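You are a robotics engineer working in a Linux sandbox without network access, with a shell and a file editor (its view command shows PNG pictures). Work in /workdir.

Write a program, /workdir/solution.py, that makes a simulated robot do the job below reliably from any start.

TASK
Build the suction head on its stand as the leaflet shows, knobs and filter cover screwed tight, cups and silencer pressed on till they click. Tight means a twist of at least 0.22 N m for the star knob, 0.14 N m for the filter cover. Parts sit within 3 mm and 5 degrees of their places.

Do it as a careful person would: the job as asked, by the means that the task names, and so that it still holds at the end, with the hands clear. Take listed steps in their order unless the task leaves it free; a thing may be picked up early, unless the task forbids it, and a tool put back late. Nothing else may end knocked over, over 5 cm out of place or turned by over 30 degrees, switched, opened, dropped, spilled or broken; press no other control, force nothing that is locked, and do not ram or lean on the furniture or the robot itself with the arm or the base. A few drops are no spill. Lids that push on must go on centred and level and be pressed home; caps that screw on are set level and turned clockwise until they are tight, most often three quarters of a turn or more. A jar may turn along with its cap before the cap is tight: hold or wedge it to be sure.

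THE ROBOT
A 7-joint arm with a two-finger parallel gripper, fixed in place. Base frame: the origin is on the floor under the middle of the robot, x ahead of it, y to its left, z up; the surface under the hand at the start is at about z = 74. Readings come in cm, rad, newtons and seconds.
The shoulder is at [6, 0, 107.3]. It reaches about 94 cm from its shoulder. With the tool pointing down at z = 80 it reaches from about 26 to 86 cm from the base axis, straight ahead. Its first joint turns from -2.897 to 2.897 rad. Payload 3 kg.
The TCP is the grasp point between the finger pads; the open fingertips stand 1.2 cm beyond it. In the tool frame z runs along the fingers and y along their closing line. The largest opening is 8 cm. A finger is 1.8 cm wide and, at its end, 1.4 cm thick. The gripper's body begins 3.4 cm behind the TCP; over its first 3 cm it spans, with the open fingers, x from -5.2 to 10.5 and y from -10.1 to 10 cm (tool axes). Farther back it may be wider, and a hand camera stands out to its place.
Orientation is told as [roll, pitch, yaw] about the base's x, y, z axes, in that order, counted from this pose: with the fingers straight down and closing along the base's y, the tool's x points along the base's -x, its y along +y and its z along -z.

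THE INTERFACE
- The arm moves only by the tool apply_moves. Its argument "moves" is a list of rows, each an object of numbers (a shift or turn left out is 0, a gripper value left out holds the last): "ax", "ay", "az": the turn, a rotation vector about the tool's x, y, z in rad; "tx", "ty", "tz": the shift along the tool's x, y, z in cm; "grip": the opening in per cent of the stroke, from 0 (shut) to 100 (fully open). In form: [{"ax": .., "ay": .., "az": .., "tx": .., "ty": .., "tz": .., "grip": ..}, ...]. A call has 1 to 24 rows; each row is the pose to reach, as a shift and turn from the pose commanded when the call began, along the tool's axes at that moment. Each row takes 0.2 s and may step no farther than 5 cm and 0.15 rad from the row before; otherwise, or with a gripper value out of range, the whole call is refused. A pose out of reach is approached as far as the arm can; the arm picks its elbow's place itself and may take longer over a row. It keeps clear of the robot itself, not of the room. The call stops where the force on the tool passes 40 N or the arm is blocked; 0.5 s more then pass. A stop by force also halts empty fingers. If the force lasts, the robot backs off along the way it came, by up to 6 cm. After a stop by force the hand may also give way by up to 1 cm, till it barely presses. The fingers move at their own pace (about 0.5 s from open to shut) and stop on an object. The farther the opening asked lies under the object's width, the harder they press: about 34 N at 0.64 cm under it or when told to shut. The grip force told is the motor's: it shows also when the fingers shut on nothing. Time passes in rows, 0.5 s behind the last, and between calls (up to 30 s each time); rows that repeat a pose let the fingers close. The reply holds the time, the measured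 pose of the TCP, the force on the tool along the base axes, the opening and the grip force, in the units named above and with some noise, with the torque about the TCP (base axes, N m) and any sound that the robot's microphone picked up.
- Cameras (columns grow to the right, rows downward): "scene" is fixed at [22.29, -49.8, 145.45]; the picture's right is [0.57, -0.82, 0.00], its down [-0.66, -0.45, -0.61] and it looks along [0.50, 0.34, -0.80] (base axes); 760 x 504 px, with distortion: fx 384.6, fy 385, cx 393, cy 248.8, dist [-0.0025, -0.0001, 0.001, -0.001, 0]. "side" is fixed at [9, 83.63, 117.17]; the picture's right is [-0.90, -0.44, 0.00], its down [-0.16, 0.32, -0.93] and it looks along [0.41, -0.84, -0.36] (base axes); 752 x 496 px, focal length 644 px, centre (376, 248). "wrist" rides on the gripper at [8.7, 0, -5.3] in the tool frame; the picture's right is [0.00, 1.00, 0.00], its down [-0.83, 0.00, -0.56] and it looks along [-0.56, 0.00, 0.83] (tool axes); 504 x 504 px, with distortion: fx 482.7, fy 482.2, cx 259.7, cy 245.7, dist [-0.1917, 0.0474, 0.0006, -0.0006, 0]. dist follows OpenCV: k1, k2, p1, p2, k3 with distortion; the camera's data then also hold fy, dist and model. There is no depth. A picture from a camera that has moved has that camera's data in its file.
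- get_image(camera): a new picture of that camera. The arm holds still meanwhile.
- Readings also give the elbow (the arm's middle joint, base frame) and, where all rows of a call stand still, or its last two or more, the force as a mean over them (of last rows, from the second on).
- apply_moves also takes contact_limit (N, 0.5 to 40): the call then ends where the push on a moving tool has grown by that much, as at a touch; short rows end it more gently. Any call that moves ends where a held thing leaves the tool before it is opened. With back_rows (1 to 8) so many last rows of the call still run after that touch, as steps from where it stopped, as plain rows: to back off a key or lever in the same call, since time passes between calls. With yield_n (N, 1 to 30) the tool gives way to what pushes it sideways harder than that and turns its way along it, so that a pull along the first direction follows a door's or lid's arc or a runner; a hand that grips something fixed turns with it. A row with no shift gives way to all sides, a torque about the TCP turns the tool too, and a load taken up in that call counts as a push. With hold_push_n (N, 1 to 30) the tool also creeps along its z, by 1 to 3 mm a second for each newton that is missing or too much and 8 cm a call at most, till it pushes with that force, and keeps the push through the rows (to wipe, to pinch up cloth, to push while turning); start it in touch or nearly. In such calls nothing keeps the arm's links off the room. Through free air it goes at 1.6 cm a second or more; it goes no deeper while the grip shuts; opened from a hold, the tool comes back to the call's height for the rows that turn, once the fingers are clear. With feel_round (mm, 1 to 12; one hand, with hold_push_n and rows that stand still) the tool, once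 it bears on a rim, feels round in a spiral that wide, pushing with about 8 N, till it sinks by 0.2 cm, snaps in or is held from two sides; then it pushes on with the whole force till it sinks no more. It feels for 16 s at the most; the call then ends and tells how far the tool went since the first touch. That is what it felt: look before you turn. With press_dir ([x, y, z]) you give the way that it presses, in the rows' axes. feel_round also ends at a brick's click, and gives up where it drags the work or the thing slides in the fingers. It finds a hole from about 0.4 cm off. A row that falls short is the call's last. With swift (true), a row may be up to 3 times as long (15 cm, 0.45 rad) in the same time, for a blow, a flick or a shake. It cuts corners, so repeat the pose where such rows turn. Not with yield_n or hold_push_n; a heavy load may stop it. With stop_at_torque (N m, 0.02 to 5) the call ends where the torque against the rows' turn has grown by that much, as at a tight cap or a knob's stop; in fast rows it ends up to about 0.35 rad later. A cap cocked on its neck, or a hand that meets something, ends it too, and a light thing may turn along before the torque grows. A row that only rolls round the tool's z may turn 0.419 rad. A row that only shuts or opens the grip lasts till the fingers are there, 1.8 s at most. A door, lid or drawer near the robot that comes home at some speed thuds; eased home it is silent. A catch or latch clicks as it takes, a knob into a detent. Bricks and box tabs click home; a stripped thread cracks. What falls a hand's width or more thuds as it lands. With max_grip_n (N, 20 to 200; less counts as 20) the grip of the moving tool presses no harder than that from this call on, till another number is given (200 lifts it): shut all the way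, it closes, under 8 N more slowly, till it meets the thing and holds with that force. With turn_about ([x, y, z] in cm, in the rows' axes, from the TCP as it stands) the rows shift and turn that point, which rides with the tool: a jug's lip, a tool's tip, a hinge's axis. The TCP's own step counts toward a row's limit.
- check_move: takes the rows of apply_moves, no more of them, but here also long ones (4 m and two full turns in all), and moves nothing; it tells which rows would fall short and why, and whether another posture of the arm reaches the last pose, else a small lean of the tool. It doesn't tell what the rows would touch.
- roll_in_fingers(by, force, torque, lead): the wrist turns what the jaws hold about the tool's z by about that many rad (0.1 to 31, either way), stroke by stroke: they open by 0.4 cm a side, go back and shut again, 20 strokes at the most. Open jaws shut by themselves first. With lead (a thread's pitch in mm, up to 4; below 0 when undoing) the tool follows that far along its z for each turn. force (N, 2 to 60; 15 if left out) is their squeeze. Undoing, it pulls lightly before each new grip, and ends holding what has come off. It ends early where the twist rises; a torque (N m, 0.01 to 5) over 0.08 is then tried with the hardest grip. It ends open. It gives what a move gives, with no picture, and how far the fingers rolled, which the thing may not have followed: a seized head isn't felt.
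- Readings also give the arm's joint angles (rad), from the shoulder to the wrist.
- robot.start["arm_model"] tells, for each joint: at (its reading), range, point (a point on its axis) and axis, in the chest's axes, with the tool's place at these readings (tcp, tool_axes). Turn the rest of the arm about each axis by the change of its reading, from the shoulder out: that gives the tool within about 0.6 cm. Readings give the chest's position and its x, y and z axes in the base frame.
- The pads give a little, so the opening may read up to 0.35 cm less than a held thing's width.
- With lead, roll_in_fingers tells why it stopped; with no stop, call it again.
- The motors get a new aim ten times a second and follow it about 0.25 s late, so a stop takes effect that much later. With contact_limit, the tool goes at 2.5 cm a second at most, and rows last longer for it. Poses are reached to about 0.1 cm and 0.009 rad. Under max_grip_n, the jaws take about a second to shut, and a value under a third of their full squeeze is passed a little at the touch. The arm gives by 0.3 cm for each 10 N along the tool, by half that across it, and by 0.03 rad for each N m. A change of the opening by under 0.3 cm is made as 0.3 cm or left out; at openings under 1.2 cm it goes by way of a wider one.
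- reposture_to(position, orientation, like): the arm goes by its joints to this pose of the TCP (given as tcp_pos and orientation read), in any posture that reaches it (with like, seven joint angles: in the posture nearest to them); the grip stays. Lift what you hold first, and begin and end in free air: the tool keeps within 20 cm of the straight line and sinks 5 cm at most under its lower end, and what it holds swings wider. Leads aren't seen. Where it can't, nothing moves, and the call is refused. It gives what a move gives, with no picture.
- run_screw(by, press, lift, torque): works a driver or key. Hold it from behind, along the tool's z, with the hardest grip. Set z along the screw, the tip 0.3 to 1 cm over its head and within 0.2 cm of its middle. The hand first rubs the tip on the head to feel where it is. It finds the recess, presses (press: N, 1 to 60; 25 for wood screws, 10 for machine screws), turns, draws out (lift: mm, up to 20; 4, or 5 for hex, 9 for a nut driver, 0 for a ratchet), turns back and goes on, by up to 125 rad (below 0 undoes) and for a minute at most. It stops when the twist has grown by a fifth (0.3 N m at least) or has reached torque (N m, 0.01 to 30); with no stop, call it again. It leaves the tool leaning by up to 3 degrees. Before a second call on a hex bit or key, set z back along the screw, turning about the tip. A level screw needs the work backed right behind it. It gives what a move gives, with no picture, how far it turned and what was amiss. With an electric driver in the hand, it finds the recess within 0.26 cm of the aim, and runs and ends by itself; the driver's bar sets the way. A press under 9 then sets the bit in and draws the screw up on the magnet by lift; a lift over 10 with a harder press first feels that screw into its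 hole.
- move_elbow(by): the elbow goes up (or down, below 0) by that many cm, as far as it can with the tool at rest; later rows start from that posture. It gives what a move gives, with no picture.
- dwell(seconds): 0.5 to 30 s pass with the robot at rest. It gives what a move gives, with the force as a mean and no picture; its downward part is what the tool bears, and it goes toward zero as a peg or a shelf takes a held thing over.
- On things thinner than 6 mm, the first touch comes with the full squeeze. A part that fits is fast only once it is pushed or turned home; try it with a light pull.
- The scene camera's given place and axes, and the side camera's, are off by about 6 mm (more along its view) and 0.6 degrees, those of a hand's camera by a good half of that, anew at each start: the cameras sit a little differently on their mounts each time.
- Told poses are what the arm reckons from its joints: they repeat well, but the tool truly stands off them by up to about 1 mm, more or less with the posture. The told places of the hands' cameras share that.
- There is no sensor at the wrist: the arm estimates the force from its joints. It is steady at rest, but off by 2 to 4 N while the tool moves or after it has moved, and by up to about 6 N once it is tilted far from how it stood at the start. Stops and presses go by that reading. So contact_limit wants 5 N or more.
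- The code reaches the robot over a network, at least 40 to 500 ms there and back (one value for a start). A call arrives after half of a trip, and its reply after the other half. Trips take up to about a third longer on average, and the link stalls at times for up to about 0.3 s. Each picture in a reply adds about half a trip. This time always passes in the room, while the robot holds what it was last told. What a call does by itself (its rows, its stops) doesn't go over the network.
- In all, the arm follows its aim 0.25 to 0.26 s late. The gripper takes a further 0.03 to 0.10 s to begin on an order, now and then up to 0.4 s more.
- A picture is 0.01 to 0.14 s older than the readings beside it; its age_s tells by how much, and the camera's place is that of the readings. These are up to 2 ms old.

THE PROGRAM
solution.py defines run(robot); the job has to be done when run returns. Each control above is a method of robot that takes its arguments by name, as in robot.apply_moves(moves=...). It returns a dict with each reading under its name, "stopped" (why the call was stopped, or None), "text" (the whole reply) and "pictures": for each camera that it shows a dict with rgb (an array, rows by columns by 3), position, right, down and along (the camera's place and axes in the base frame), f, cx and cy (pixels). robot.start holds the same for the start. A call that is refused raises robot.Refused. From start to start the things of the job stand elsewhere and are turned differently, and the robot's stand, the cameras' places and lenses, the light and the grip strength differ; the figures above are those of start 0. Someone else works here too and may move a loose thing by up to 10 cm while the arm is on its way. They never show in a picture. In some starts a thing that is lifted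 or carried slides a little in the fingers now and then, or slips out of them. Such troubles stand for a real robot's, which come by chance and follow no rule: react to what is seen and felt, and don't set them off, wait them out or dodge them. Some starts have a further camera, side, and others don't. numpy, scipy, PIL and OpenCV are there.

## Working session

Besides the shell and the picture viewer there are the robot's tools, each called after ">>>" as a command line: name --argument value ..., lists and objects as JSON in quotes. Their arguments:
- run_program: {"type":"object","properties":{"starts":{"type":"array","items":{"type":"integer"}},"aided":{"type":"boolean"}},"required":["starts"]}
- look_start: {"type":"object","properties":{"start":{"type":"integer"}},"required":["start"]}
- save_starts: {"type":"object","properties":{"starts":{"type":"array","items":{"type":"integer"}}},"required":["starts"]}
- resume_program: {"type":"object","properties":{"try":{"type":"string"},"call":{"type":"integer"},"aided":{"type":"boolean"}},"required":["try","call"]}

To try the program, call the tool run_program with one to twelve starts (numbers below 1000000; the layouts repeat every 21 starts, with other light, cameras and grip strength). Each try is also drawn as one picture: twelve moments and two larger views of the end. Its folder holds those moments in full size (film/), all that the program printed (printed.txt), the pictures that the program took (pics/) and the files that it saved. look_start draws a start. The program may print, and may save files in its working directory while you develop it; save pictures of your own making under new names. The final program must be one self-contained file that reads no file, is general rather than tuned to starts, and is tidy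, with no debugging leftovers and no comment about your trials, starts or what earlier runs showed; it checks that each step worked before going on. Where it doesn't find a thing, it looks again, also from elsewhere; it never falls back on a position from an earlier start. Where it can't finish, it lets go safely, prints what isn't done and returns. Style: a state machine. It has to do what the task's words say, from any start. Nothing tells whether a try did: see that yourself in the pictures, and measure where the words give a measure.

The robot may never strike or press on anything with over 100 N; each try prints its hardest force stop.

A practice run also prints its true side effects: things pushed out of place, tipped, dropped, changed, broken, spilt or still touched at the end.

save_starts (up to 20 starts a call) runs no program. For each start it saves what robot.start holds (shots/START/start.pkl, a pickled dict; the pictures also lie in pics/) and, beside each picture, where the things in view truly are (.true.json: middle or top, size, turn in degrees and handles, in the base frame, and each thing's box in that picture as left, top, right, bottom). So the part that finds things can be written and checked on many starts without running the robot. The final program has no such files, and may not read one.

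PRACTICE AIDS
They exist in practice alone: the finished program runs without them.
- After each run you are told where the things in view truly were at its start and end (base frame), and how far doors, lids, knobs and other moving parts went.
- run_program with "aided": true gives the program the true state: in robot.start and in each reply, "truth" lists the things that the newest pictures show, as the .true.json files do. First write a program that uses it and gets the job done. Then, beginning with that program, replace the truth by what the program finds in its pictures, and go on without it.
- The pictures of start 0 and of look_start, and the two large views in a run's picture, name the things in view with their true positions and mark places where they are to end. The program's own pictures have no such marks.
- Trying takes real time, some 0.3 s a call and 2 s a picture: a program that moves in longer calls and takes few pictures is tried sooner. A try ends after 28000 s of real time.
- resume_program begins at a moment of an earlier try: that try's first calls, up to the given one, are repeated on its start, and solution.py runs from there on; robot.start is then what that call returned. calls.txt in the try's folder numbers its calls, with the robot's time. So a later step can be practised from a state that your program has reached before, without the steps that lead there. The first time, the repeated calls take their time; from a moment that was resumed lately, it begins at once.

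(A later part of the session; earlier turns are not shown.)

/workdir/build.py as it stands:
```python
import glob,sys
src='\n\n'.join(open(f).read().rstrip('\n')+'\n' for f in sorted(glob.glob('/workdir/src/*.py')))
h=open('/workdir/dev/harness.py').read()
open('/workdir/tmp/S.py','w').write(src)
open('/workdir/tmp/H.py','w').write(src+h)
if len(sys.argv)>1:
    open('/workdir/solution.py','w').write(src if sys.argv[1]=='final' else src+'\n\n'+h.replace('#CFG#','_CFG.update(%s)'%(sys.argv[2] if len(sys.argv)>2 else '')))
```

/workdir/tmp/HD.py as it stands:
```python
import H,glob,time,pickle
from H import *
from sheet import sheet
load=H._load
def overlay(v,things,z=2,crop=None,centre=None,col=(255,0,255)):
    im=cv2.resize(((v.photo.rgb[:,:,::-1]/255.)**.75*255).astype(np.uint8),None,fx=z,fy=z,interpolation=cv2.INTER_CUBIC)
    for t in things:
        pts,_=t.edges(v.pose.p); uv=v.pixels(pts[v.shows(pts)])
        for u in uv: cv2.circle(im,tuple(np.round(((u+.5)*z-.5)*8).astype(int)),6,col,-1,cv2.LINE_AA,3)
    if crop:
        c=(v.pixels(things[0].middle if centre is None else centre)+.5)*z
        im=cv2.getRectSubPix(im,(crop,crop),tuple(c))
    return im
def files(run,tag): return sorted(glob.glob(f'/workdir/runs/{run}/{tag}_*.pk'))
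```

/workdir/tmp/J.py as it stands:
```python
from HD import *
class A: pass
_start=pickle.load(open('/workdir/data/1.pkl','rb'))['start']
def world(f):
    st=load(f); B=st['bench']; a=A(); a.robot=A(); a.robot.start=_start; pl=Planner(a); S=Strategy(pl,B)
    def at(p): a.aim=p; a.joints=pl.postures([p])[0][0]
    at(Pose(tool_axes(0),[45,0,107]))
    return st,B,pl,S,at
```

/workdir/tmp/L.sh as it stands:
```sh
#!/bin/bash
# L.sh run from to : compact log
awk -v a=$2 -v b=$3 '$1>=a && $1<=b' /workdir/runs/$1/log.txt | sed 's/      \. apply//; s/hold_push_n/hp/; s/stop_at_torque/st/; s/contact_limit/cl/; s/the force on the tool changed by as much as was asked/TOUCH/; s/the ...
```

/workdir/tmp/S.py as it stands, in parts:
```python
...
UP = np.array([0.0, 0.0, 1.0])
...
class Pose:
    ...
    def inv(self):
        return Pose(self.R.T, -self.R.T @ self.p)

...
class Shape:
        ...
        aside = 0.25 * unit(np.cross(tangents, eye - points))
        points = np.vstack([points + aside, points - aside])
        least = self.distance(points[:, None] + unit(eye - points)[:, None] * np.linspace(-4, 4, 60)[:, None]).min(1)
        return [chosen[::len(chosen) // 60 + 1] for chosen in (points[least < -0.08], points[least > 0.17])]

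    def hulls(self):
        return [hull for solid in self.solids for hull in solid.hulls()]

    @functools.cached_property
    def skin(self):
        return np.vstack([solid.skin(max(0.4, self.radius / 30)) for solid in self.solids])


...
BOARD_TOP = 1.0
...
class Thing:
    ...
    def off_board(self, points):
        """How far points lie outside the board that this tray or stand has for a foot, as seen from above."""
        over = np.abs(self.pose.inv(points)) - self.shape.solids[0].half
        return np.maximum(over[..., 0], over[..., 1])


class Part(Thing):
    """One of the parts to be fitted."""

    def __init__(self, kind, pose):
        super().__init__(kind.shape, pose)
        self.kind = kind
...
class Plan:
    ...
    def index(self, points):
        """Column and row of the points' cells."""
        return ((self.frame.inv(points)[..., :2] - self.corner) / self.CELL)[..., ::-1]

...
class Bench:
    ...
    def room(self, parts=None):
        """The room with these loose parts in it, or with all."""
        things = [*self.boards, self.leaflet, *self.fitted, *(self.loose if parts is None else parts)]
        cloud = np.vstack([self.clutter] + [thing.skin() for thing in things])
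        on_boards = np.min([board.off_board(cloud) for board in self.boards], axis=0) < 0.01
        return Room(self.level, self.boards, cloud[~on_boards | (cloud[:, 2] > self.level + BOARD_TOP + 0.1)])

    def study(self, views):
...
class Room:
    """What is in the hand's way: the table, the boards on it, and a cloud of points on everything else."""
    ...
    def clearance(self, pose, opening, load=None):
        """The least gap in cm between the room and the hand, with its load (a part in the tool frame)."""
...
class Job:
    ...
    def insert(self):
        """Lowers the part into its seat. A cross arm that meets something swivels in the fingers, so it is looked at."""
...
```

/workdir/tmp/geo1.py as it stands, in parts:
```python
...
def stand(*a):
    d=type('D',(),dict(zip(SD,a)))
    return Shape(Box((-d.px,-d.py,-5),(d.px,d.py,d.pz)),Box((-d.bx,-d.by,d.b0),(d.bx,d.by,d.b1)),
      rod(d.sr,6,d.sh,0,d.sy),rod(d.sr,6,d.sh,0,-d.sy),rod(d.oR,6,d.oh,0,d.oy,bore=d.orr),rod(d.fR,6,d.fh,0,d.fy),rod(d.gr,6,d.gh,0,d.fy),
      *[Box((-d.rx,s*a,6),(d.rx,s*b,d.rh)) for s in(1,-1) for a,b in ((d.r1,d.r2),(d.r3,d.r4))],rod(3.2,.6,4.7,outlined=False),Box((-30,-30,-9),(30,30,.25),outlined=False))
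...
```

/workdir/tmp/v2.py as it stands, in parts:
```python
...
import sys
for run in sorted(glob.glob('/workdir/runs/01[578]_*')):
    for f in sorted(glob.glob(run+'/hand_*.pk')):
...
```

```bash
cd /workdir && tmp/L.sh 019_start11 360 378 q; tmp/L.sh 019_start11 432 475 q; tmp/L.sh 019_start20 555 566 q
```

```text
 360 1 [55.39 23.66 86.7 ] F [-1. 1. 2.] Mz 0.19 w 2.60 g 0 q [ 0.5 0.3 -0.1 2.2 0.1 0.6 -0. ] 
 361 3 [55.47 23.61 90.43] F [-0. 1. -2.] Mz 0.18 w 2.60 g 0 q [ 0.5 0.2 -0.1 2.2 0. 0.7 -0. ] 
 362 seen_at silencer 3.6 0.82
 362 CHOOSE cpu 268 mem 578
 362 PRESS 
 363 6 [55.47 23.69 90.74] F [-0. -1. -2.] Mz 0.30 w 0.00 g 22 q [ 0.5 0.2 -0. 2.2 0. 0.7 -0.3] 
 364 4 [55.47 23.69 89. ] F [-1. 0. -0.] Mz 0.38 w 0.00 g 22 q [ 0.5 0.3 -0. 2.2 0. 0.6 -0.3] 
 365 3 {'cl': 24.0} [55.45 23.68 88.59] F [-2. 0. -1.] Mz 0.48 w 0.00 g 22 q [ 0.5 0.3 -0. 2.2 0. 0.6 -0.3] 
 366 17 {'cl': 24.0} [55.58 23.78 88.13] F [-0. -0. 2.] Mz 0.42 w 0.00 g 22 q [ 0.5 0.3 -0. 2.2 0. 0.6 -0.3] row 14: TOUCH heard: snap
 367 2 [55.28 23.66 90.65] F [-1. 2. -2.] Mz 0.34 w 0.00 g 22 q [ 0.5 0.2 -0. 2.2 0. 0.7 -0.3] 
 367 CHOOSE cpu 268 mem 578
 367 >> cross arm [68.22 5.34 77.11] t0 to seat yaw/lean [0.87 0. ] open 2.4 slant 0.00 skew 0.00 at [ -3.93 -25.5 3.09]
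 367 APPROACH 
 368 9 [72.19 10.24 85.63] F [-0. 1. -1.] Mz 0.30 w 2.40 g 0 q [ 0.2 0.6 -0.1 1.7 0.1 0.8 -0.8] 
 369 relocated 0.78 cross arm [68.14 5.33 77.11] t0 moved [-0.08 -0.01 0. ] true-est [ 0.06 0.07 -0.01] tilt 0
 369 GRASP 
 370 1 [72.18 10.28 85.64] F [-0. 1. -1.] Mz 0.30 w 2.40 g 0 q [ 0.2 0.6 -0.1 1.7 0.1 0.8 -0.8] 
 371 8 {'cl': 7.0} [72.07 10.32 81.69] F [-2. 1. 0.] Mz 0.28 w 2.40 g 0 q [ 0.2 0.7 -0.1 1.7 0.1 0.7 -0.8] 
 372 14 {'cl': 7.0} [72.25 10.32 79.68] F [0. 1. 0.] Mz 0.36 w 2.40 g 0 q [ 0.2 0.8 -0.1 1.7 0.1 0.7 -0.8] 
 373 11 {'cl': 7.0} [72.26 10.43 78.14] F [-1. 1. 0.] Mz 0.38 w 2.40 g 0 q [ 0.2 0.8 -0. 1.7 0.1 0.7 -0.8] 
 374 1 [72.27 10.44 78.16] F [-1. 1. 1.] Mz 0.37 w 0.99 g 28 q [ 0.2 0.8 -0.1 1.7 0.1 0.7 -0.8] 
 375 1 [72.25 10.43 78.18] F [-1. 1. -2.] Mz 0.34 w 0.99 g 28 q [ 0.2 0.8 -0. 1.7 0.1 0.7 -0.8] 
 376 5 [72.08 10.27 85.59] F [0. 0. 1.] Mz 0.24 w 0.00 g 22 q [ 0.2 0.6 -0.1 1.7 0. 0.8 -0.7] row 5: the held thing left the tool
 376 !!! grasp Setback('the cross arm has slipped out') 
 376 RECOVER 
 376 SURVEY 
 377 18 [ 76.2 -16.54 106.99] F [-1. 2. -3.] Mz 0.13 w 7.99 g 0 q [-0.2 0.9 -0.3 0.7 0.4 1.8 0.7] 
 432 14 {'cl': 7.0} [35.08 25.17 77.65] F [ 0. -0. 0.] Mz 0.37 w 2.86 g 0 q [ 0.9 0.3 -0.1 2.7 0.2 0.1 -0.1] 
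 433 11 {'cl': 7.0} [35.08 25.25 76.11] F [-0. 1. 0.] Mz 0.38 w 2.86 g 0 q [ 0.8 0.3 -0.1 2.7 0.2 0.1 -0.1] 
 434 1 [35.07 25.25 76.11] F [-0. 1. 0.] Mz 0.37 w 1.43 g 28 q [ 0.8 0.3 -0.1 2.7 0.2 0.1 -0.1] 
 435 1 [35.08 25.24 76.2 ] F [ 1. 1. -0.] Mz 0.14 w 1.43 g 28 q [ 0.8 0.3 -0.1 2.7 0.2 0.1 -0.1] 
 436 5 [35.04 25.16 83.57] F [-1. 0. -0.] Mz 0.30 w 1.43 g 28 q [ 1. 0.1 -0.3 2.8 0.1 0.3 0. ] 
 436 PARK 
 437 10 [57.01 5.19 79.1 ] F [-2. 1. 0.] Mz 0.28 w 1.43 g 28 q [ 0.4 0.5 -0.3 2.3 0.3 0.4 -0.7] 
 438 12 {'cl': 5.0} [56.97 5.23 77.3 ] F [ 0. 0. -0.] Mz 0.37 w 1.43 g 28 q [ 0.4 0.5 -0.3 2.3 0.4 0.4 -0.7] 
 439 11 {'cl': 5.0} [57.03 5.2 76.09] F [0. 2. 0.] Mz 0.42 w 1.43 g 28 q [ 0.4 0.5 -0.2 2.3 0.4 0.3 -0.7] row 10: TOUCH
 440 1 [57.01 5.29 76.1 ] F [ 0. 1. -1.] Mz 0.32 w 2.33 g 0 q [ 0.4 0.5 -0.2 2.3 0.4 0.3 -0.7] 
 441 5 [56.91 5.23 83.51] F [ 0. 0. -1.] Mz 0.13 w 2.33 g 0 q [ 0.5 0.3 -0.3 2.3 0.2 0.5 -0.6] 
 442 relocated 0.77 spring [56.79 5.17 75.32] t0 moved [-0.2 -0.01 -0. ] true-est [ 0.11 0.03 -0.02] tilt 0
 442 CHOOSE cpu 345 mem 600
 442 >> collar [43.99 29.27 74.53] t0 to table 0 yaw/lean [-3.12 0.89] open 5.2 slant -0.21 skew 0.01 at [-4.18 8.56 0.5 ]
 442 APPROACH 
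 443 24 [36.73 29.16 85.72] F [-2. 3. 2.] Mz 0.04 w 5.24 g 0 q [ 1. 0.1 -0.1 2.7 -1.9 0.7 -0.4] 
 444 2 [36.77 29.18 79.23] F [-3. 2. 2.] Mz 0.09 w 5.24 g 0 q [ 1.1 0.3 -0.1 2.6 -2.1 0.7 -0.2] 
 445 relocated 0.89 collar [43.95 29.19 74.52] t0 moved [-0.04 -0.08 -0. ] true-est [ 0.05 0.01 -0.02] tilt 0
 445 GRASP 
 446 1 [36.77 29.08 79.21] F [-3. 2. 0.] Mz 0.26 w 5.24 g 0 q [ 1.1 0.3 -0.1 2.6 -2.1 0.7 -0.2] 
 447 8 {'cl': 7.0} [40.31 29.09 77.37] F [-2. 2. 2.] Mz 0.13 w 5.24 g 0 q [ 1. 0.4 -0.2 2.5 -2.1 0.7 -0.2] 
 448 14 {'cl': 7.0} [42.15 29.25 76.52] F [-3. 2. 2.] Mz 0.25 w 5.24 g 0 q [ 1. 0.5 -0.2 2.5 -2.2 0.7 -0.2] 
 449 11 {'cl': 7.0} [43.41 29.21 75.8 ] F [-2. 0. 2.] Mz 0.32 w 5.24 g 0 q [ 1. 0.5 -0.2 2.4 -2.2 0.7 -0.2] 
 450 1 [43.38 28.33 75.94] F [-3. 1. 2.] Mz 0.29 w 1.98 g 28 q [ 1. 0.5 -0.2 2.4 -2.2 0.7 -0.2] row 1: the force on the tool passed its limit at 40 N (the readings are from after the stop)
 451 1 [43.39 28.31 76.03] F [-2. 1. 1.] Mz 0.36 w 1.98 g 28 q [ 1. 0.5 -0.2 2.5 -2.2 0.7 -0.2] 
 452 5 [36.83 29.07 79.18] F [-1. 1. 2.] Mz 0.15 w 1.98 g 28 q [ 1.1 0.3 -0.1 2.6 -2. 0.8 -0.2] 
 452 PARK 
 453 24 [31.73 17.55 80.95] F [-0. 0. 0.] Mz 0.26 w 1.98 g 28 q [ 0.8 0.2 -0.1 2.7 -0.2 0.8 -0. ] 
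 454 21 [33.78 25.93 78.86] F [-2. -1. -1.] Mz 0.18 w 1.98 g 28 q [ 0.6 0.4 -0.1 2.6 1.4 1. 0.3] 
 455 12 {'cl': 5.0} [33.74 25.98 77.14] F [-1. -1. -2.] Mz 0.29 w 1.98 g 28 q [ 0.6 0.4 -0.1 2.6 1.4 1. 0.2] 
 456 11 {'cl': 5.0} [33.75 25.91 75.8 ] F [ 0. -1. -1.] Mz 0.44 w 1.98 g 28 q [ 0.6 0.5 -0.1 2.5 1.4 1. 0.2] row 11: TOUCH
 457 1 [33.75 25.91 75.8 ] F [ 0. -1. -1.] Mz 0.46 w 2.97 g 0 q [ 0.6 0.5 -0.1 2.5 1.4 1. 0.2] 
 458 5 [36.63 20.84 80.49] F [-1. 0. -2.] Mz 0.30 w 2.97 g 0 q [ 0.5 0.3 -0.2 2.6 1.2 1. 0.3] 
 459 relocated 0.90 collar [33.84 25.77 74.52] t0 moved [ 0.39 -0.64 -0. ] true-est [-0.04 0.13 -0.02] tilt 0
 459 CHOOSE cpu 371 mem 600
 459 >> cross arm [68.59 6. 77.1 ] t0 to seat yaw/lean [1.04 0. ] open 2.4 slant 0.00 skew 0.00 at [ -3.2 -25.3 3.08]
 459 APPROACH 
 460 21 [72.62 10.91 85.81] F [-1. 1. 0.] Mz 0.24 w 2.38 g 0 q [ 0.4 0.7 -0.2 1.7 0.2 0.8 -1. ] 
 461 relocated 0.75 cross arm [68.58 6.05 77.11] t0 moved [-0.02 0.05 0. ] true-est [ 0.02 -0.05 -0.01] tilt 0
 461 GRASP 
 462 1 [72.61 10.94 85.72] F [-1. 1. -1.] Mz 0.17 w 2.38 g 0 q [ 0.4 0.7 -0.2 1.7 0.2 0.8 -1. ] 
 463 8 {'cl': 7.0} [72.63 10.96 81.8 ] F [-0. 1. -0.] Mz 0.41 w 2.38 g 0 q [ 0.4 0.7 -0.2 1.7 0.2 0.7 -1. ] 
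 464 14 {'cl': 7.0} [72.59 11.18 79.8 ] F [1. 0. 1.] Mz 0.46 w 2.38 g 0 q [ 0.4 0.8 -0.2 1.7 0.2 0.7 -1. ] 
 465 11 {'cl': 7.0} [72.7 11.08 78.28] F [-2. 1. 1.] Mz 0.45 w 2.38 g 0 q [ 0.4 0.8 -0.2 1.7 0.2 0.7 -1. ] 
 466 1 [72.69 11.08 78.27] F [-2. 1. 1.] Mz 0.48 w 0.97 g 28 q [ 0.4 0.8 -0.2 1.7 0.2 0.7 -1. ] 
 467 1 [72.69 11.08 78.3 ] F [-1. 1. -1.] Mz 0.48 w 0.97 g 28 q [ 0.4 0.8 -0.2 1.7 0.2 0.7 -1. ] 
 468 5 [72.61 10.96 85.79] F [-0. 2. -4.] Mz 0.31 w 0.97 g 28 q [ 0.4 0.7 -0.2 1.7 0.2 0.8 -1. ] 
 468 CARRY 
 469 7 [64.25 23.95 90.58] F [ 0. 0. -2.] Mz 0.09 w 0.97 g 28 q [ 0.6 0.5 -0.3 1.9 0.2 0.8 -0.6] 
 469 ALIGN 
 470 in_hand 0.64 cross arm foot [6.52 1.02 4.1 ] change [ 0.11 0.06 -0.15] [ 0. 0.02 -0.01] true-est [ 0. 0.04 -0.17] tilt 0
 471 1 [64.37 23.77 90.51] F [-1. -0. -2.] Mz 0.32 w 0.97 g 28 q [ 0.6 0.5 -0.3 1.9 0.2 0.8 -0.7] 
 471 target [59.66 19.41 81.02] vs stand [-0.05 -9.49 7. ]
 471 INSERT 
 472 11 {'cl': 6.0} [64.35 23.84 89. ] F [ 1. 1. -2.] Mz 0.37 w 0.97 g 29 q [ 0.6 0.5 -0.2 1.9 0.2 0.7 -0.7] 
 473 5 {'cl': 6.0} [64.38 23.95 88.35] F [-1. -1. -1.] Mz 0.45 w 0.97 g 28 q [ 0.6 0.5 -0.2 1.9 0.2 0.7 -0.7] 
 474 4 {'cl': 6.0} [64.32 23.97 87.83] F [-0. 0. -1.] Mz 0.47 w 0.97 g 27 q [ 0.6 0.5 -0.2 1.9 0.2 0.7 -0.7] 
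 475 19 {'cl': 6.0} [64.39 23.95 85.26] F [-0. 1. -1.] Mz 0.38 w 0.97 g 28 q [ 0.6 0.6 -0.2 1.9 0.2 0.7 -0.7] row 19: TOUCH
 555 1 [ 57.83 -13.51 92.28] F [-0. 1. 1.] Mz -0.15 w 1.40 g 44 q [-0.2 0.2 -0.1 2.3 0. 0.7 0.1] 
 555 target [ 57.57 -13.53 82.6 ] vs stand [ 6.56 -9.6 8.57]
 555 INSERT 
 556 11 {'cl': 6.0} [ 57.83 -13.47 90.81] F [2. 3. 1.] Mz -0.10 w 1.40 g 44 q [-0.2 0.2 -0.1 2.3 0. 0.7 0.1] 
 557 5 {'cl': 6.0} [ 57.55 -13.61 90.1 ] F [3. 1. 1.] Mz -0.10 w 1.40 g 44 q [-0.2 0.2 -0.1 2.3 0. 0.7 0.1] 
 558 4 {'cl': 6.0} [ 57.6 -13.51 89.51] F [-0. 0. 1.] Mz -0.03 w 1.40 g 44 q [-0.2 0.2 -0.1 2.3 0. 0.6 0.1] 
 559 24 {'cl': 6.0} [ 57.64 -13.53 86.01] F [-1. 1. 2.] Mz -0.09 w 1.40 g 44 q [-0.2 0.3 -0.1 2.3 0. 0.6 0.1] 
 560 10 {'cl': 6.0} [ 57.65 -13.57 84.67] F [-2. 1. 4.] Mz -0.02 w 1.40 g 44 q [-0.2 0.3 -0.1 2.3 0. 0.5 0.1] 
 560 foot-target [ 0.06 -0.01 -0. ]
 560 RELEASE 
 561 1 [ 57.65 -13.56 84.67] F [-1. 1. -0.] Mz -0.01 w 2.30 g 0 q [-0.2 0.3 -0.1 2.3 0. 0.5 0.1] 
 562 6 [ 57.86 -13.45 92.31] F [-2. 1. -1.] Mz -0.28 w 2.30 g 0 q [-0.2 0.2 -0.1 2.3 0. 0.7 0.1] 
 563 seen_at spring 1.57 0.70
 563 CHOOSE cpu 154 mem 562
 563 >> spring [38.87 -5.94 75.33] t0 to table 0 yaw/lean [ 0.31 -0.42] open 2.9 slant 0.00 skew 0.00 at [-12.13 -2. 1.3 ]
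 563 APPROACH 
 564 18 [36.22 -6.99 97.45] F [-4. 0. 1.] Mz -0.10 w 2.89 g 0 q [ 1.8 1.6 -2. 3. 1.6 1.7 -1.5] 
 564 !!! approach Setback('the arm fell short (None)') 
 564 RECOVER 
 565 3 [ 36.25 -7.04 106.95] F [-0. 2. -2.] Mz -0.20 w 2.89 g 0 q [ 1.8 1.5 -2.4 2.9 1.2 1.6 -1.5] 
 566 . repos 0 {'position': [49.08295273818264, -9.5322479248774, 117.0], 'orientation': [0.0, 0.0, -0.19181911332530224], 'like': [-0.21811516280557502, -0.3749860440257235, -0.00018023310995003355, 2.2093080452110017, 
 566 SURVEY 
```

```bash
cd /workdir && grep -E ">>|relocated|!!!" runs/019_start3/log.txt | sed 's/  */ /g' | cut -c1-200 | head -50; cat tmp/u7.py tmp/v3.py
```

```text
 69 142.6 >> spring [41.09 57.95 75.36] t0 to table 0 yaw/lean [1.34 0.3 ] open 2.9 slant 0.00 skew -0.00 at [ 9.07 10.8 1.3 ]
 71 168.9 relocated 0.59 spring [41.2 58.24 75.36] t0 moved [ 0.11 0.29 -0. ] true-est [ 0. -0.44 -0.06] tilt 0
 84 193.1 relocated 0.66 spring [34.66 36.16 75.36] t0 moved [-0.1 -0.1 -0. ] true-est [-0.06 -0.26 -0.06] tilt 0
 84 193.1 >> cross arm [52.33 31.44 77.15] t0 to table 0 yaw/lean [0.48 0. ] open 2.4 slant 0.00 skew 0.00 at [ -1.78 -15.86 3.09]
 86 203.4 relocated 0.72 cross arm [52.22 31.44 77.15] t0 moved [-0.11 -0. 0. ] true-est [ 0.08 -0.04 -0.05] tilt 0
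 99 228.7 relocated 0.36 cross arm [68.08 0.46 77.13] t0 moved [-0.06 -0.17 -0. ] true-est [-0.58 -1.06 0.37] tilt 23
 99 228.7 !!! park Setback('the cross arm did not stay as it was set down') 
 158 332.0 >> spring [41.25 34.76 74.79] t90 to table 0 yaw/lean [ 0.94 -0.42] open 2.9 slant 0.00 skew 0.00 at [-7.25 -5.67 0.73]
 160 365.9 relocated 0.64 spring [41.25 34.86 74.79] t90 moved [ 0.01 0.09 -0. ] true-est [ 0.05 -0.16 -0.09] tilt 90
 174 393.7 relocated 0.76 spring [36.78 29.35 75.36] t0 moved [-0.21 0.01 -0. ] true-est [-0.08 -0.05 -0.06] tilt 0
 174 393.7 >> ejector [72.53 29.77 76.15] t0 to seat yaw/lean [2.57 0. ] open 3.6 slant 0.00 skew 0.00 at [ 11.28 -31.37 2.09]
 176 403.1 relocated 0.89 ejector [72.46 29.76 76.14] t0 moved [-0.07 -0.01 -0. ] true-est [ 0.14 -0.16 -0.04] tilt 0
 193 432.7 >> filter element [52.95 6.26 75.56] t0 to seat yaw/lean [0.04 0. ] open 3.4 slant 0.00 skew 0.00 at [-19.19 -34.07 1.5 ]
 195 436.3 relocated 0.64 filter element [52.94 6.24 75.56] t0 moved [-0.01 -0.02 -0. ] true-est [ 0.06 -0.04 -0.06] tilt 0
 212 465.0 >> filter cover [74.38 6.55 76.19] t0 to seat yaw/lean [0.5 0. ] open 5.3 slant 0.00 skew -0.00 at [ -3.88 -49.05 2.13]
 214 469.5 relocated 0.61 filter cover [74.36 6.53 76.19] t0 moved [-0.01 -0.02 0. ] 
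 276 586.7 >> cross arm [67.76 0.35 77.13] t0 to table 0 yaw/lean [-0.06 0. ] open 2.4 slant 0.00 skew 0.00 at [-12.94 -48.73 3.08]
 279 596.6 relocated 0.55 cross arm [67.84 0.3 77.14] t0 moved [ 0.08 -0.06 0. ] true-est [-0.34 -0.9 0.36] tilt 23
 282 601.9 !!! grasp Setback('the fingers met something on the way to the cross arm') 
 338 699.9 >> cross arm [67.8 0.37 77.14] t0 to table 0 yaw/lean [ 0.32 -0.15] open 2.4 slant 0.00 skew 0.00 at [-12.89 -48.76 3.08]
 340 732.8 relocated 0.43 cross arm [68.42 0.36 77.14] t0 moved [ 0.62 -0. 0. ] true-est [-0.92 -0.96 0.36] tilt 23
 346 744.0 !!! grasp Setback('the fingers did not get the cross arm right') 
 402 840.2 >> cross arm [67.59 0.35 77.14] t0 to table 0 yaw/lean [-0.26 0. ] open 2.4 slant 0.00 skew 0.00 at [-13.06 -48.62 3.08]
 404 873.9 relocated 0.56 cross arm [67.5 0.24 77.14] t0 moved [-0.1 -0.11 0. ] true-est [-0.4 -0.84 0.36] tilt 22
 407 879.0 !!! grasp Setback('the fingers met something on the way to the cross arm') 
 463 972.2 >> cross arm [67.58 0.29 77.14] t0 to table 0 yaw/lean [-0.21 0. ] open 2.4 slant 0.00 skew 0.00 at [-13.11 -48.66 3.08]
 465 1004.6 relocated 0.57 cross arm [68.06 0.01 77.14] t0 moved [ 0.47 -0.28 0. ] true-est [-0.96 -0.61 0.36] tilt 22
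 468 1009.3 !!! grasp Setback('the fingers met something on the way to the cross arm') 
from t25 import *
def top(B,z=9,x0=-24,x1=30,y0=-40,y1=40,extra=()):
    im=np.full((int((x1-x0)*z),int((y1-y0)*z),3),235,np.uint8)
    def px(p):
        q=B.stand.pose.inv(p); return np.stack([(y1-q[...,1])*z,(x1-q[...,0])*z],-1).astype(np.int32)
    for u in px(B.clutter): cv2.circle(im,tuple(map(int,u)),2,(0,0,255),-1)
    for t,col in [(b,(120,120,120)) for b in B.boards+[B.leaflet]]+[(p,(200,90,0)) for p in B.loose]+[(e,(0,160,0)) for e in extra]:
        for h in t.shape.hulls(): cv2.polylines(im,[cv2.convexHull(px(t.pose(h)))],True,col,1)
    for p in B.loose: cv2.putText(im,p.kind.name[:3]+('%d'%np.degrees(p.tilt) if p.tilt>.1 else ''),tuple(map(int,px(p.middle)+[8,-8])),0,.4,(0,0,0))
    cv2.arrowedLine(im,tuple(map(int,px(B.stand.pose.p))),tuple(map(int,px(B.stand.pose.p*.8))),(0,200,200),1)
    return im
if __name__=='__main__':
    ims=[]
    for i in map(int,sys.argv[1:]):
        B=bench(i); im=top(B); cv2.putText(im,str(i)+' r%.0f'%np.linalg.norm(B.stand.pose.p[:2]),(5,20),0,.7,(0,0,0),2); ims.append(im)
    sheet(ims,2,'/workdir/tmp/o.png')
from t25 import *
cases={3:('spring',(-7.3,-5.6)),18:('spring',(3.55,8.34)),20:('ejector',(3.64,-10.3)),-20:('spring',(-3.09,-3.86)),11:('collar',(-4.17,8.58)),8:('cross arm',(0.8,-14.4))}
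for i in map(int,sys.argv[1:]):
    n,xy=cases[i]; B=bench(abs(i)); a=A(); a.robot=A(); a.robot.start=raw(abs(i))['start']; pl=Planner(a); S=Strategy(pl,B)
    p=min((p for p in B.loose if p.kind.name==n),key=lambda p:np.hypot(*(B.stand.pose.inv(p.middle)[:2]-xy)))
    for name,room in (("empty",B.room([])),)*4:
        t0=time.time(); plain=list(itertools.islice(pl.picks(room,p,lambda h:0.),3)); t1=time.time(); room=room.near(p.middle,40)
        G=pl.cramped_grips(p,room); print(i,n,name,'plain',len(plain),'%.0fs %.0fs'%(t1-t0,time.time()-t1))
        for c,g in G[:1]:
            print('   clear',np.array([room.clearance(*s) for s in g.way]),'ease',pl.postures([g.tool,g.standoff])[1],'bite %.2f play %.2f'%(g.bite,g.play),'yaw/lean',np.array(yaw_and_lean(B.stand.pose.R.T@g.tool.R)),'skew %.2f roll %.2f slant %.2f open %.1f'%(g.part.pose.axis@g.tool.R[:,1],g.tool.R[2,1],g.slant,g.opening),'q',pl.postures([g.tool])[0][0],flush=True)
```

```bash
cd /workdir && cat > tmp/w1.py <<'E'
from J import *
from u7 import top
for f in ('019_start18/state_0094.pk','019_start11/state_0442.pk'):
    st,B,pl,S,at=world('/workdir/runs/'+f)
    g=sorted(glob.glob('/workdir/runs/'+f.split('/')[0]+'/state_*.pk')); nxt=g[g.index('/workdir/runs/'+f)+1]
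    m=load(nxt)['move']
    if m is None: print('no move kept'); continue
    grip=m.grip; print(f,grip.part.kind.name,B.stand.pose.inv(grip.part.middle),B.stand.pose.R.T@grip.part.pose.axis,'tool y',B.stand.pose.R.T@grip.tool.R[:,1],'z',B.stand.pose.R.T@grip.tool.axis,'p',B.stand.pose.inv(grip.tool.p))
    room=B.room([])
    print([(round(o,1),round(room.clearance(grip.tool,o),2)) for o in np.arange(grip.opening,-.1,-.4)])
E
cd tmp && python3 w1.py; cat t25.py
```

```text
019_start18/state_0094.pk spring [3.62 8.22 0.73] [-0.11 -0.99  0.  ] tool y [-0.7   0.72 -0.  ] z [-0.55 -0.54 -0.64] p [3.78 9.82 1.73]
[(np.float64(4.5), np.float64(0.28)), (np.float64(4.1), np.float64(0.1)), (np.float64(3.7), np.float64(0.1)), (np.float64(3.3), np.float64(0.1)), (np.float64(2.9), np.float64(0.28)), (np.float64(2.5), np.float64(0.28)), (np.float64(2.1), np.float64(0.28)), (np.float64(1.7), np.float64(0.28)), (np.float64(1.3), np.float64(0.28)), (np.float64(0.9), np.float64(0.28)), (np.float64(0.5), np.float64(0.28)), (np.float64(0.1), np.float64(0.28))]
019_start11/state_0442.pk collar [-4.26  8.53  0.5 ] [ 0. -0.  1.] tool y [-0.69 -0.72  0.01] z [ 0.55 -0.54 -0.63] p [-4.55  8.81  1.78]
[(np.float64(5.2), np.float64(0.2)), (np.float64(4.8), np.float64(0.17)), (np.float64(4.4), np.float64(0.17)), (np.float64(4.0), np.float64(-0.35)), (np.float64(3.6), np.float64(-0.18)), (np.float64(3.2), np.float64(0.16)), (np.float64(2.8), np.float64(0.2)), (np.float64(2.4), np.float64(-0.36)), (np.float64(2.0), np.float64(0.17)), (np.float64(1.6), np.float64(-0.36)), (np.float64(1.2), np.float64(-0.35)), (np.float64(0.8), np.float64(-0.18)), (np.float64(0.4), np.float64(0.16)), (np.float64(-0.0), np.float64(0.2))]
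from D import *
import sys,os
cv2.setNumThreads(1)
K={k.name:k for k in KINDS}
def bench(i):
    C,tr,cl,table,lf,loose=pickle.load(open(f'/workdir/data/c{i}.pkl','rb')); c=pickle.load(open('/workdir/data/cal.pkl','rb'))[i]
    B=Bench.__new__(Bench); B.stand=Thing(STAND,Pose(*c['stand'])); B.seats=seats_in_order(); B.level=B.stand.pose.p[2]; B.plan=Plan(B.stand.pose); B.table=table
    B.leaflet=Thing(LEAFLET,Pose(*lf)); B.trays=[Thing(TRAYS[k],Pose(R,p)) for k,R,p in tr]; B.loose=[Part(K[n],Pose(R,p)) for n,R,p in loose]; B.clutter=cl
    return B
class A: pass
def sim(i):
    B=bench(i); a=A(); a.robot=A(); a.robot.start=raw(i)['start']; pl=Planner(a); S=Strategy(pl,B); out=[]; t0=time.time()
    def at(p): a.aim=p; a.joints=pl.postures([p])[0][0]
    def go(room,g,op,load=None):
        w=pl.route(room,g,op,load)
        if w is None: out.append('NOROUTE')
        at(g)
    at(Pose(tool_axes(0),[45,0,107]))
    def do(m):
        if os.environ.get('V'): print('  ','%.0f'%(time.time()-t0),m.part.kind.name,B.stand.pose.inv(m.part.middle),'seat' if m.seat else B.stand.pose.inv(m.down.p),flush=True)
        room=S.room_without(m.part); go(B.room(),m.grip.standoff,m.grip.opening); h=m.grip.held; k=h.kind; B.loose.remove(m.part)
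        L=yaw_and_lean(m.grip.tool.R)[1]
        if m.seat:
            rise=m.seat.entry-m.seat.rest+HOVER
            t=pl.fitting(room,h,B.seated(m.seat,m.seat.rest).pose,rise); go(room,t.shifted(rise*UP),k.width,h); m.seat.part=B.seated(m.seat,m.seat.home)
            if abs(L)>.01 or m.grip.opening<k.width+1.3: out.append('%s(%.2f>%.2f)'%(k.name[:4],L,lean_on(h)))
        else:
            t=m.down; go(room,t.shifted(4*UP),k.width,h); p=h.placed(t)
            ax=UP if m.tilt==0 else unit(p.pose.axis*[1,1,0])*np.sin(np.radians(m.tilt))+UP*np.cos(np.radians(m.tilt))
            B.loose.append(resting(k,turn_onto(p.pose.axis,ax)@p.pose.R,p.middle,B.level)); at(t.back(STANDOFF))
            out.append('P %s %d>%d(%.2f>%.2f s%.2f)'%(k.name[:4],np.degrees(m.part.tilt),m.tilt,L,yaw_and_lean(t.R)[1],angle_between(p.pose.axis,ax)))
    for n,seat in enumerate(B.seats):
        if n==0:
            for _ in range(9):
                m=S.rescue()
                if not m: break
                out.append('resc'); do(m)
        for tries in range(6):
            m=S.toward(seat)
            if m is None: out.append(('NONE ' if any(p.kind is seat.kind for p in B.loose) else 'missing ')+seat.kind.name); break
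            do(m)
            if seat.part: break
        else: out.append('LOOP')
        seat.part=seat.part or B.seated(seat,seat.home)
    print(i,'%.0fs'%(time.time()-t0),' '.join(out),flush=True)
if __name__=='__main__':
    for i in map(int,sys.argv[1:]): sim(i)
```

```bash
cd /workdir && cp -r src tmp/src_ctx6 && python3 - <<'E'
import sys; sys.path.insert(0,'tmp'); from ed import *
sub('d_vision2','''        return Room(self.level, self.boards, cloud[~on_boards | (cloud[:, 2] > self.level + BOARD_TOP + 0.1)])
''','''        cloud = cloud[~on_boards | (cloud[:, 2] > self.level + BOARD_TOP + 0.1)]
        return Room(self.level, self.boards, np.vstack([cloud] + [board.board_rim() for board in self.boards]))
''')
sub('a_base','''    @functools.cached_property
    def skin(self):''','''    @functools.cached_property
    def skin(self):''')
sub('c_models','''        return np.maximum(over[..., 0], over[..., 1])
''','''        return np.maximum(over[..., 0], over[..., 1])

    def board_rim(self):
        """Points round the sides of that board, a little under its top."""
        board = self.shape.solids[0]
        points = np.vstack([board.corners, board.lines[0]])
        return self.pose(points[points[:, 2] > BOARD_TOP - 0.01] - 0.3 * UP)
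''')
E
python3 build.py && cd tmp && python3 w1.py && time python3 v3.py 18 11
```

```text
019_start18/state_0094.pk spring [3.62 8.22 0.73] [-0.11 -0.99  0.  ] tool y [-0.7   0.72 -0.  ] z [-0.55 -0.54 -0.64] p [3.78 9.82 1.73]
[(np.float64(4.5), np.float64(0.03)), (np.float64(4.1), np.float64(0.03)), (np.float64(3.7), np.float64(0.03)), (np.float64(3.3), np.float64(0.1)), (np.float64(2.9), np.float64(0.26)), (np.float64(2.5), np.float64(0.28)), (np.float64(2.1), np.float64(0.28)), (np.float64(1.7), np.float64(0.28)), (np.float64(1.3), np.float64(0.28)), (np.float64(0.9), np.float64(0.28)), (np.float64(0.5), np.float64(0.28)), (np.float64(0.1), np.float64(0.28))]
019_start11/state_0442.pk collar [-4.26  8.53  0.5 ] [ 0. -0.  1.] tool y [-0.69 -0.72  0.01] z [ 0.55 -0.54 -0.63] p [-4.55  8.81  1.78]
[(np.float64(5.2), np.float64(0.2)), (np.float64(4.8), np.float64(0.17)), (np.float64(4.4), np.float64(0.12)), (np.float64(4.0), np.float64(-0.35)), (np.float64(3.6), np.float64(-0.18)), (np.float64(3.2), np.float64(-0.07)), (np.float64(2.8), np.float64(-0.07)), (np.float64(2.4), np.float64(-0.36)), (np.float64(2.0), np.float64(-0.07)), (np.float64(1.6), np.float64(-0.36)), (np.float64(1.2), np.float64(-0.35)), (np.float64(0.8), np.float64(-0.18)), (np.float64(0.4), np.float64(0.16)), (np.float64(-0.0), np.float64(0.2))]
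18 spring empty plain 0 0s 15s
   clear [0.22 0.23 0.85 1.51 1.51] ease [0.52 0.39] bite 0.03 play 0.44 yaw/lean [0.83 0.88] skew -0.58 roll -0.01 slant -0.10 open 4.2 q [ 0.93  1.06 -0.17  1.3  -0.46  1.46 -0.6 ]
18 spring empty plain 0 0s 16s
   clear [0.23 0.23 0.64 1.23 2.15] ease [0.52 0.44] bite 0.03 play 0.41 yaw/lean [0.83 0.88] skew -0.58 roll -0.01 slant 0.00 open 4.1 q [ 0.93  1.06 -0.17  1.3  -0.46  1.46 -0.6 ]
18 spring empty plain 0 0s 16s
   clear [0.22 0.23 1.   1.75 1.02] ease [0.51 0.35] bite 0.03 play 0.44 yaw/lean [0.83 0.88] skew -0.58 roll -0.00 slant -0.18 open 4.2 q [ 0.93  1.06 -0.17  1.3  -0.46  1.46 -0.6 ]
18 spring empty plain 0 0s 15s
   clear [0.22 0.22 0.96 1.68 1.15] ease [0.52 0.37] bite 0.04 play 0.40 yaw/lean [0.83 0.88] skew -0.58 roll -0.00 slant -0.16 open 4.1 q [ 0.93  1.06 -0.17  1.31 -0.46  1.46 -0.6 ]
11 collar empty plain 0 0s 18s
   clear [ 0.14 -0.04  0.97  1.73  3.  ] ease [0.5 0.3] bite 0.00 play 1.46 yaw/lean [2.36 0.89] skew 0.02 roll 0.02 slant -0.21 open 5.1 q [ 1.39  0.6  -0.56  2.39 -2.17  0.51 -0.04]
11 collar empty plain 0 0s 17s
   clear [ 0.16 -0.07  1.06  1.51  2.25] ease [0.5  0.31] bite 0.01 play 1.52 yaw/lean [2.37 0.89] skew 0.02 roll 0.02 slant -0.42 open 5.2 q [ 1.38  0.59 -0.55  2.39 -2.19  0.52 -0.03]
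11 collar empty plain 0 0s 18s
   clear [ 0.13 -0.04  1.17  1.59  2.73] ease [0.5  0.31] bite 0.01 play 1.51 yaw/lean [2.36 0.89] skew 0.02 roll 0.02 slant -0.36 open 5.2 q [ 1.39  0.6  -0.56  2.39 -2.16  0.51 -0.05]
11 collar empty plain 0 0s 18s
   clear [0.03 0.03 0.62 1.38 3.  ] ease [0.5 0.3] bite 0.00 play 0.37 yaw/lean [2.32 0.89] skew 0.01 roll 0.01 slant -0.05 open 2.9 q [ 1.42  0.61 -0.58  2.38 -2.1   0.5  -0.06]
real	2m16.200s
user	2m16.300s
sys	0m0.068s
```

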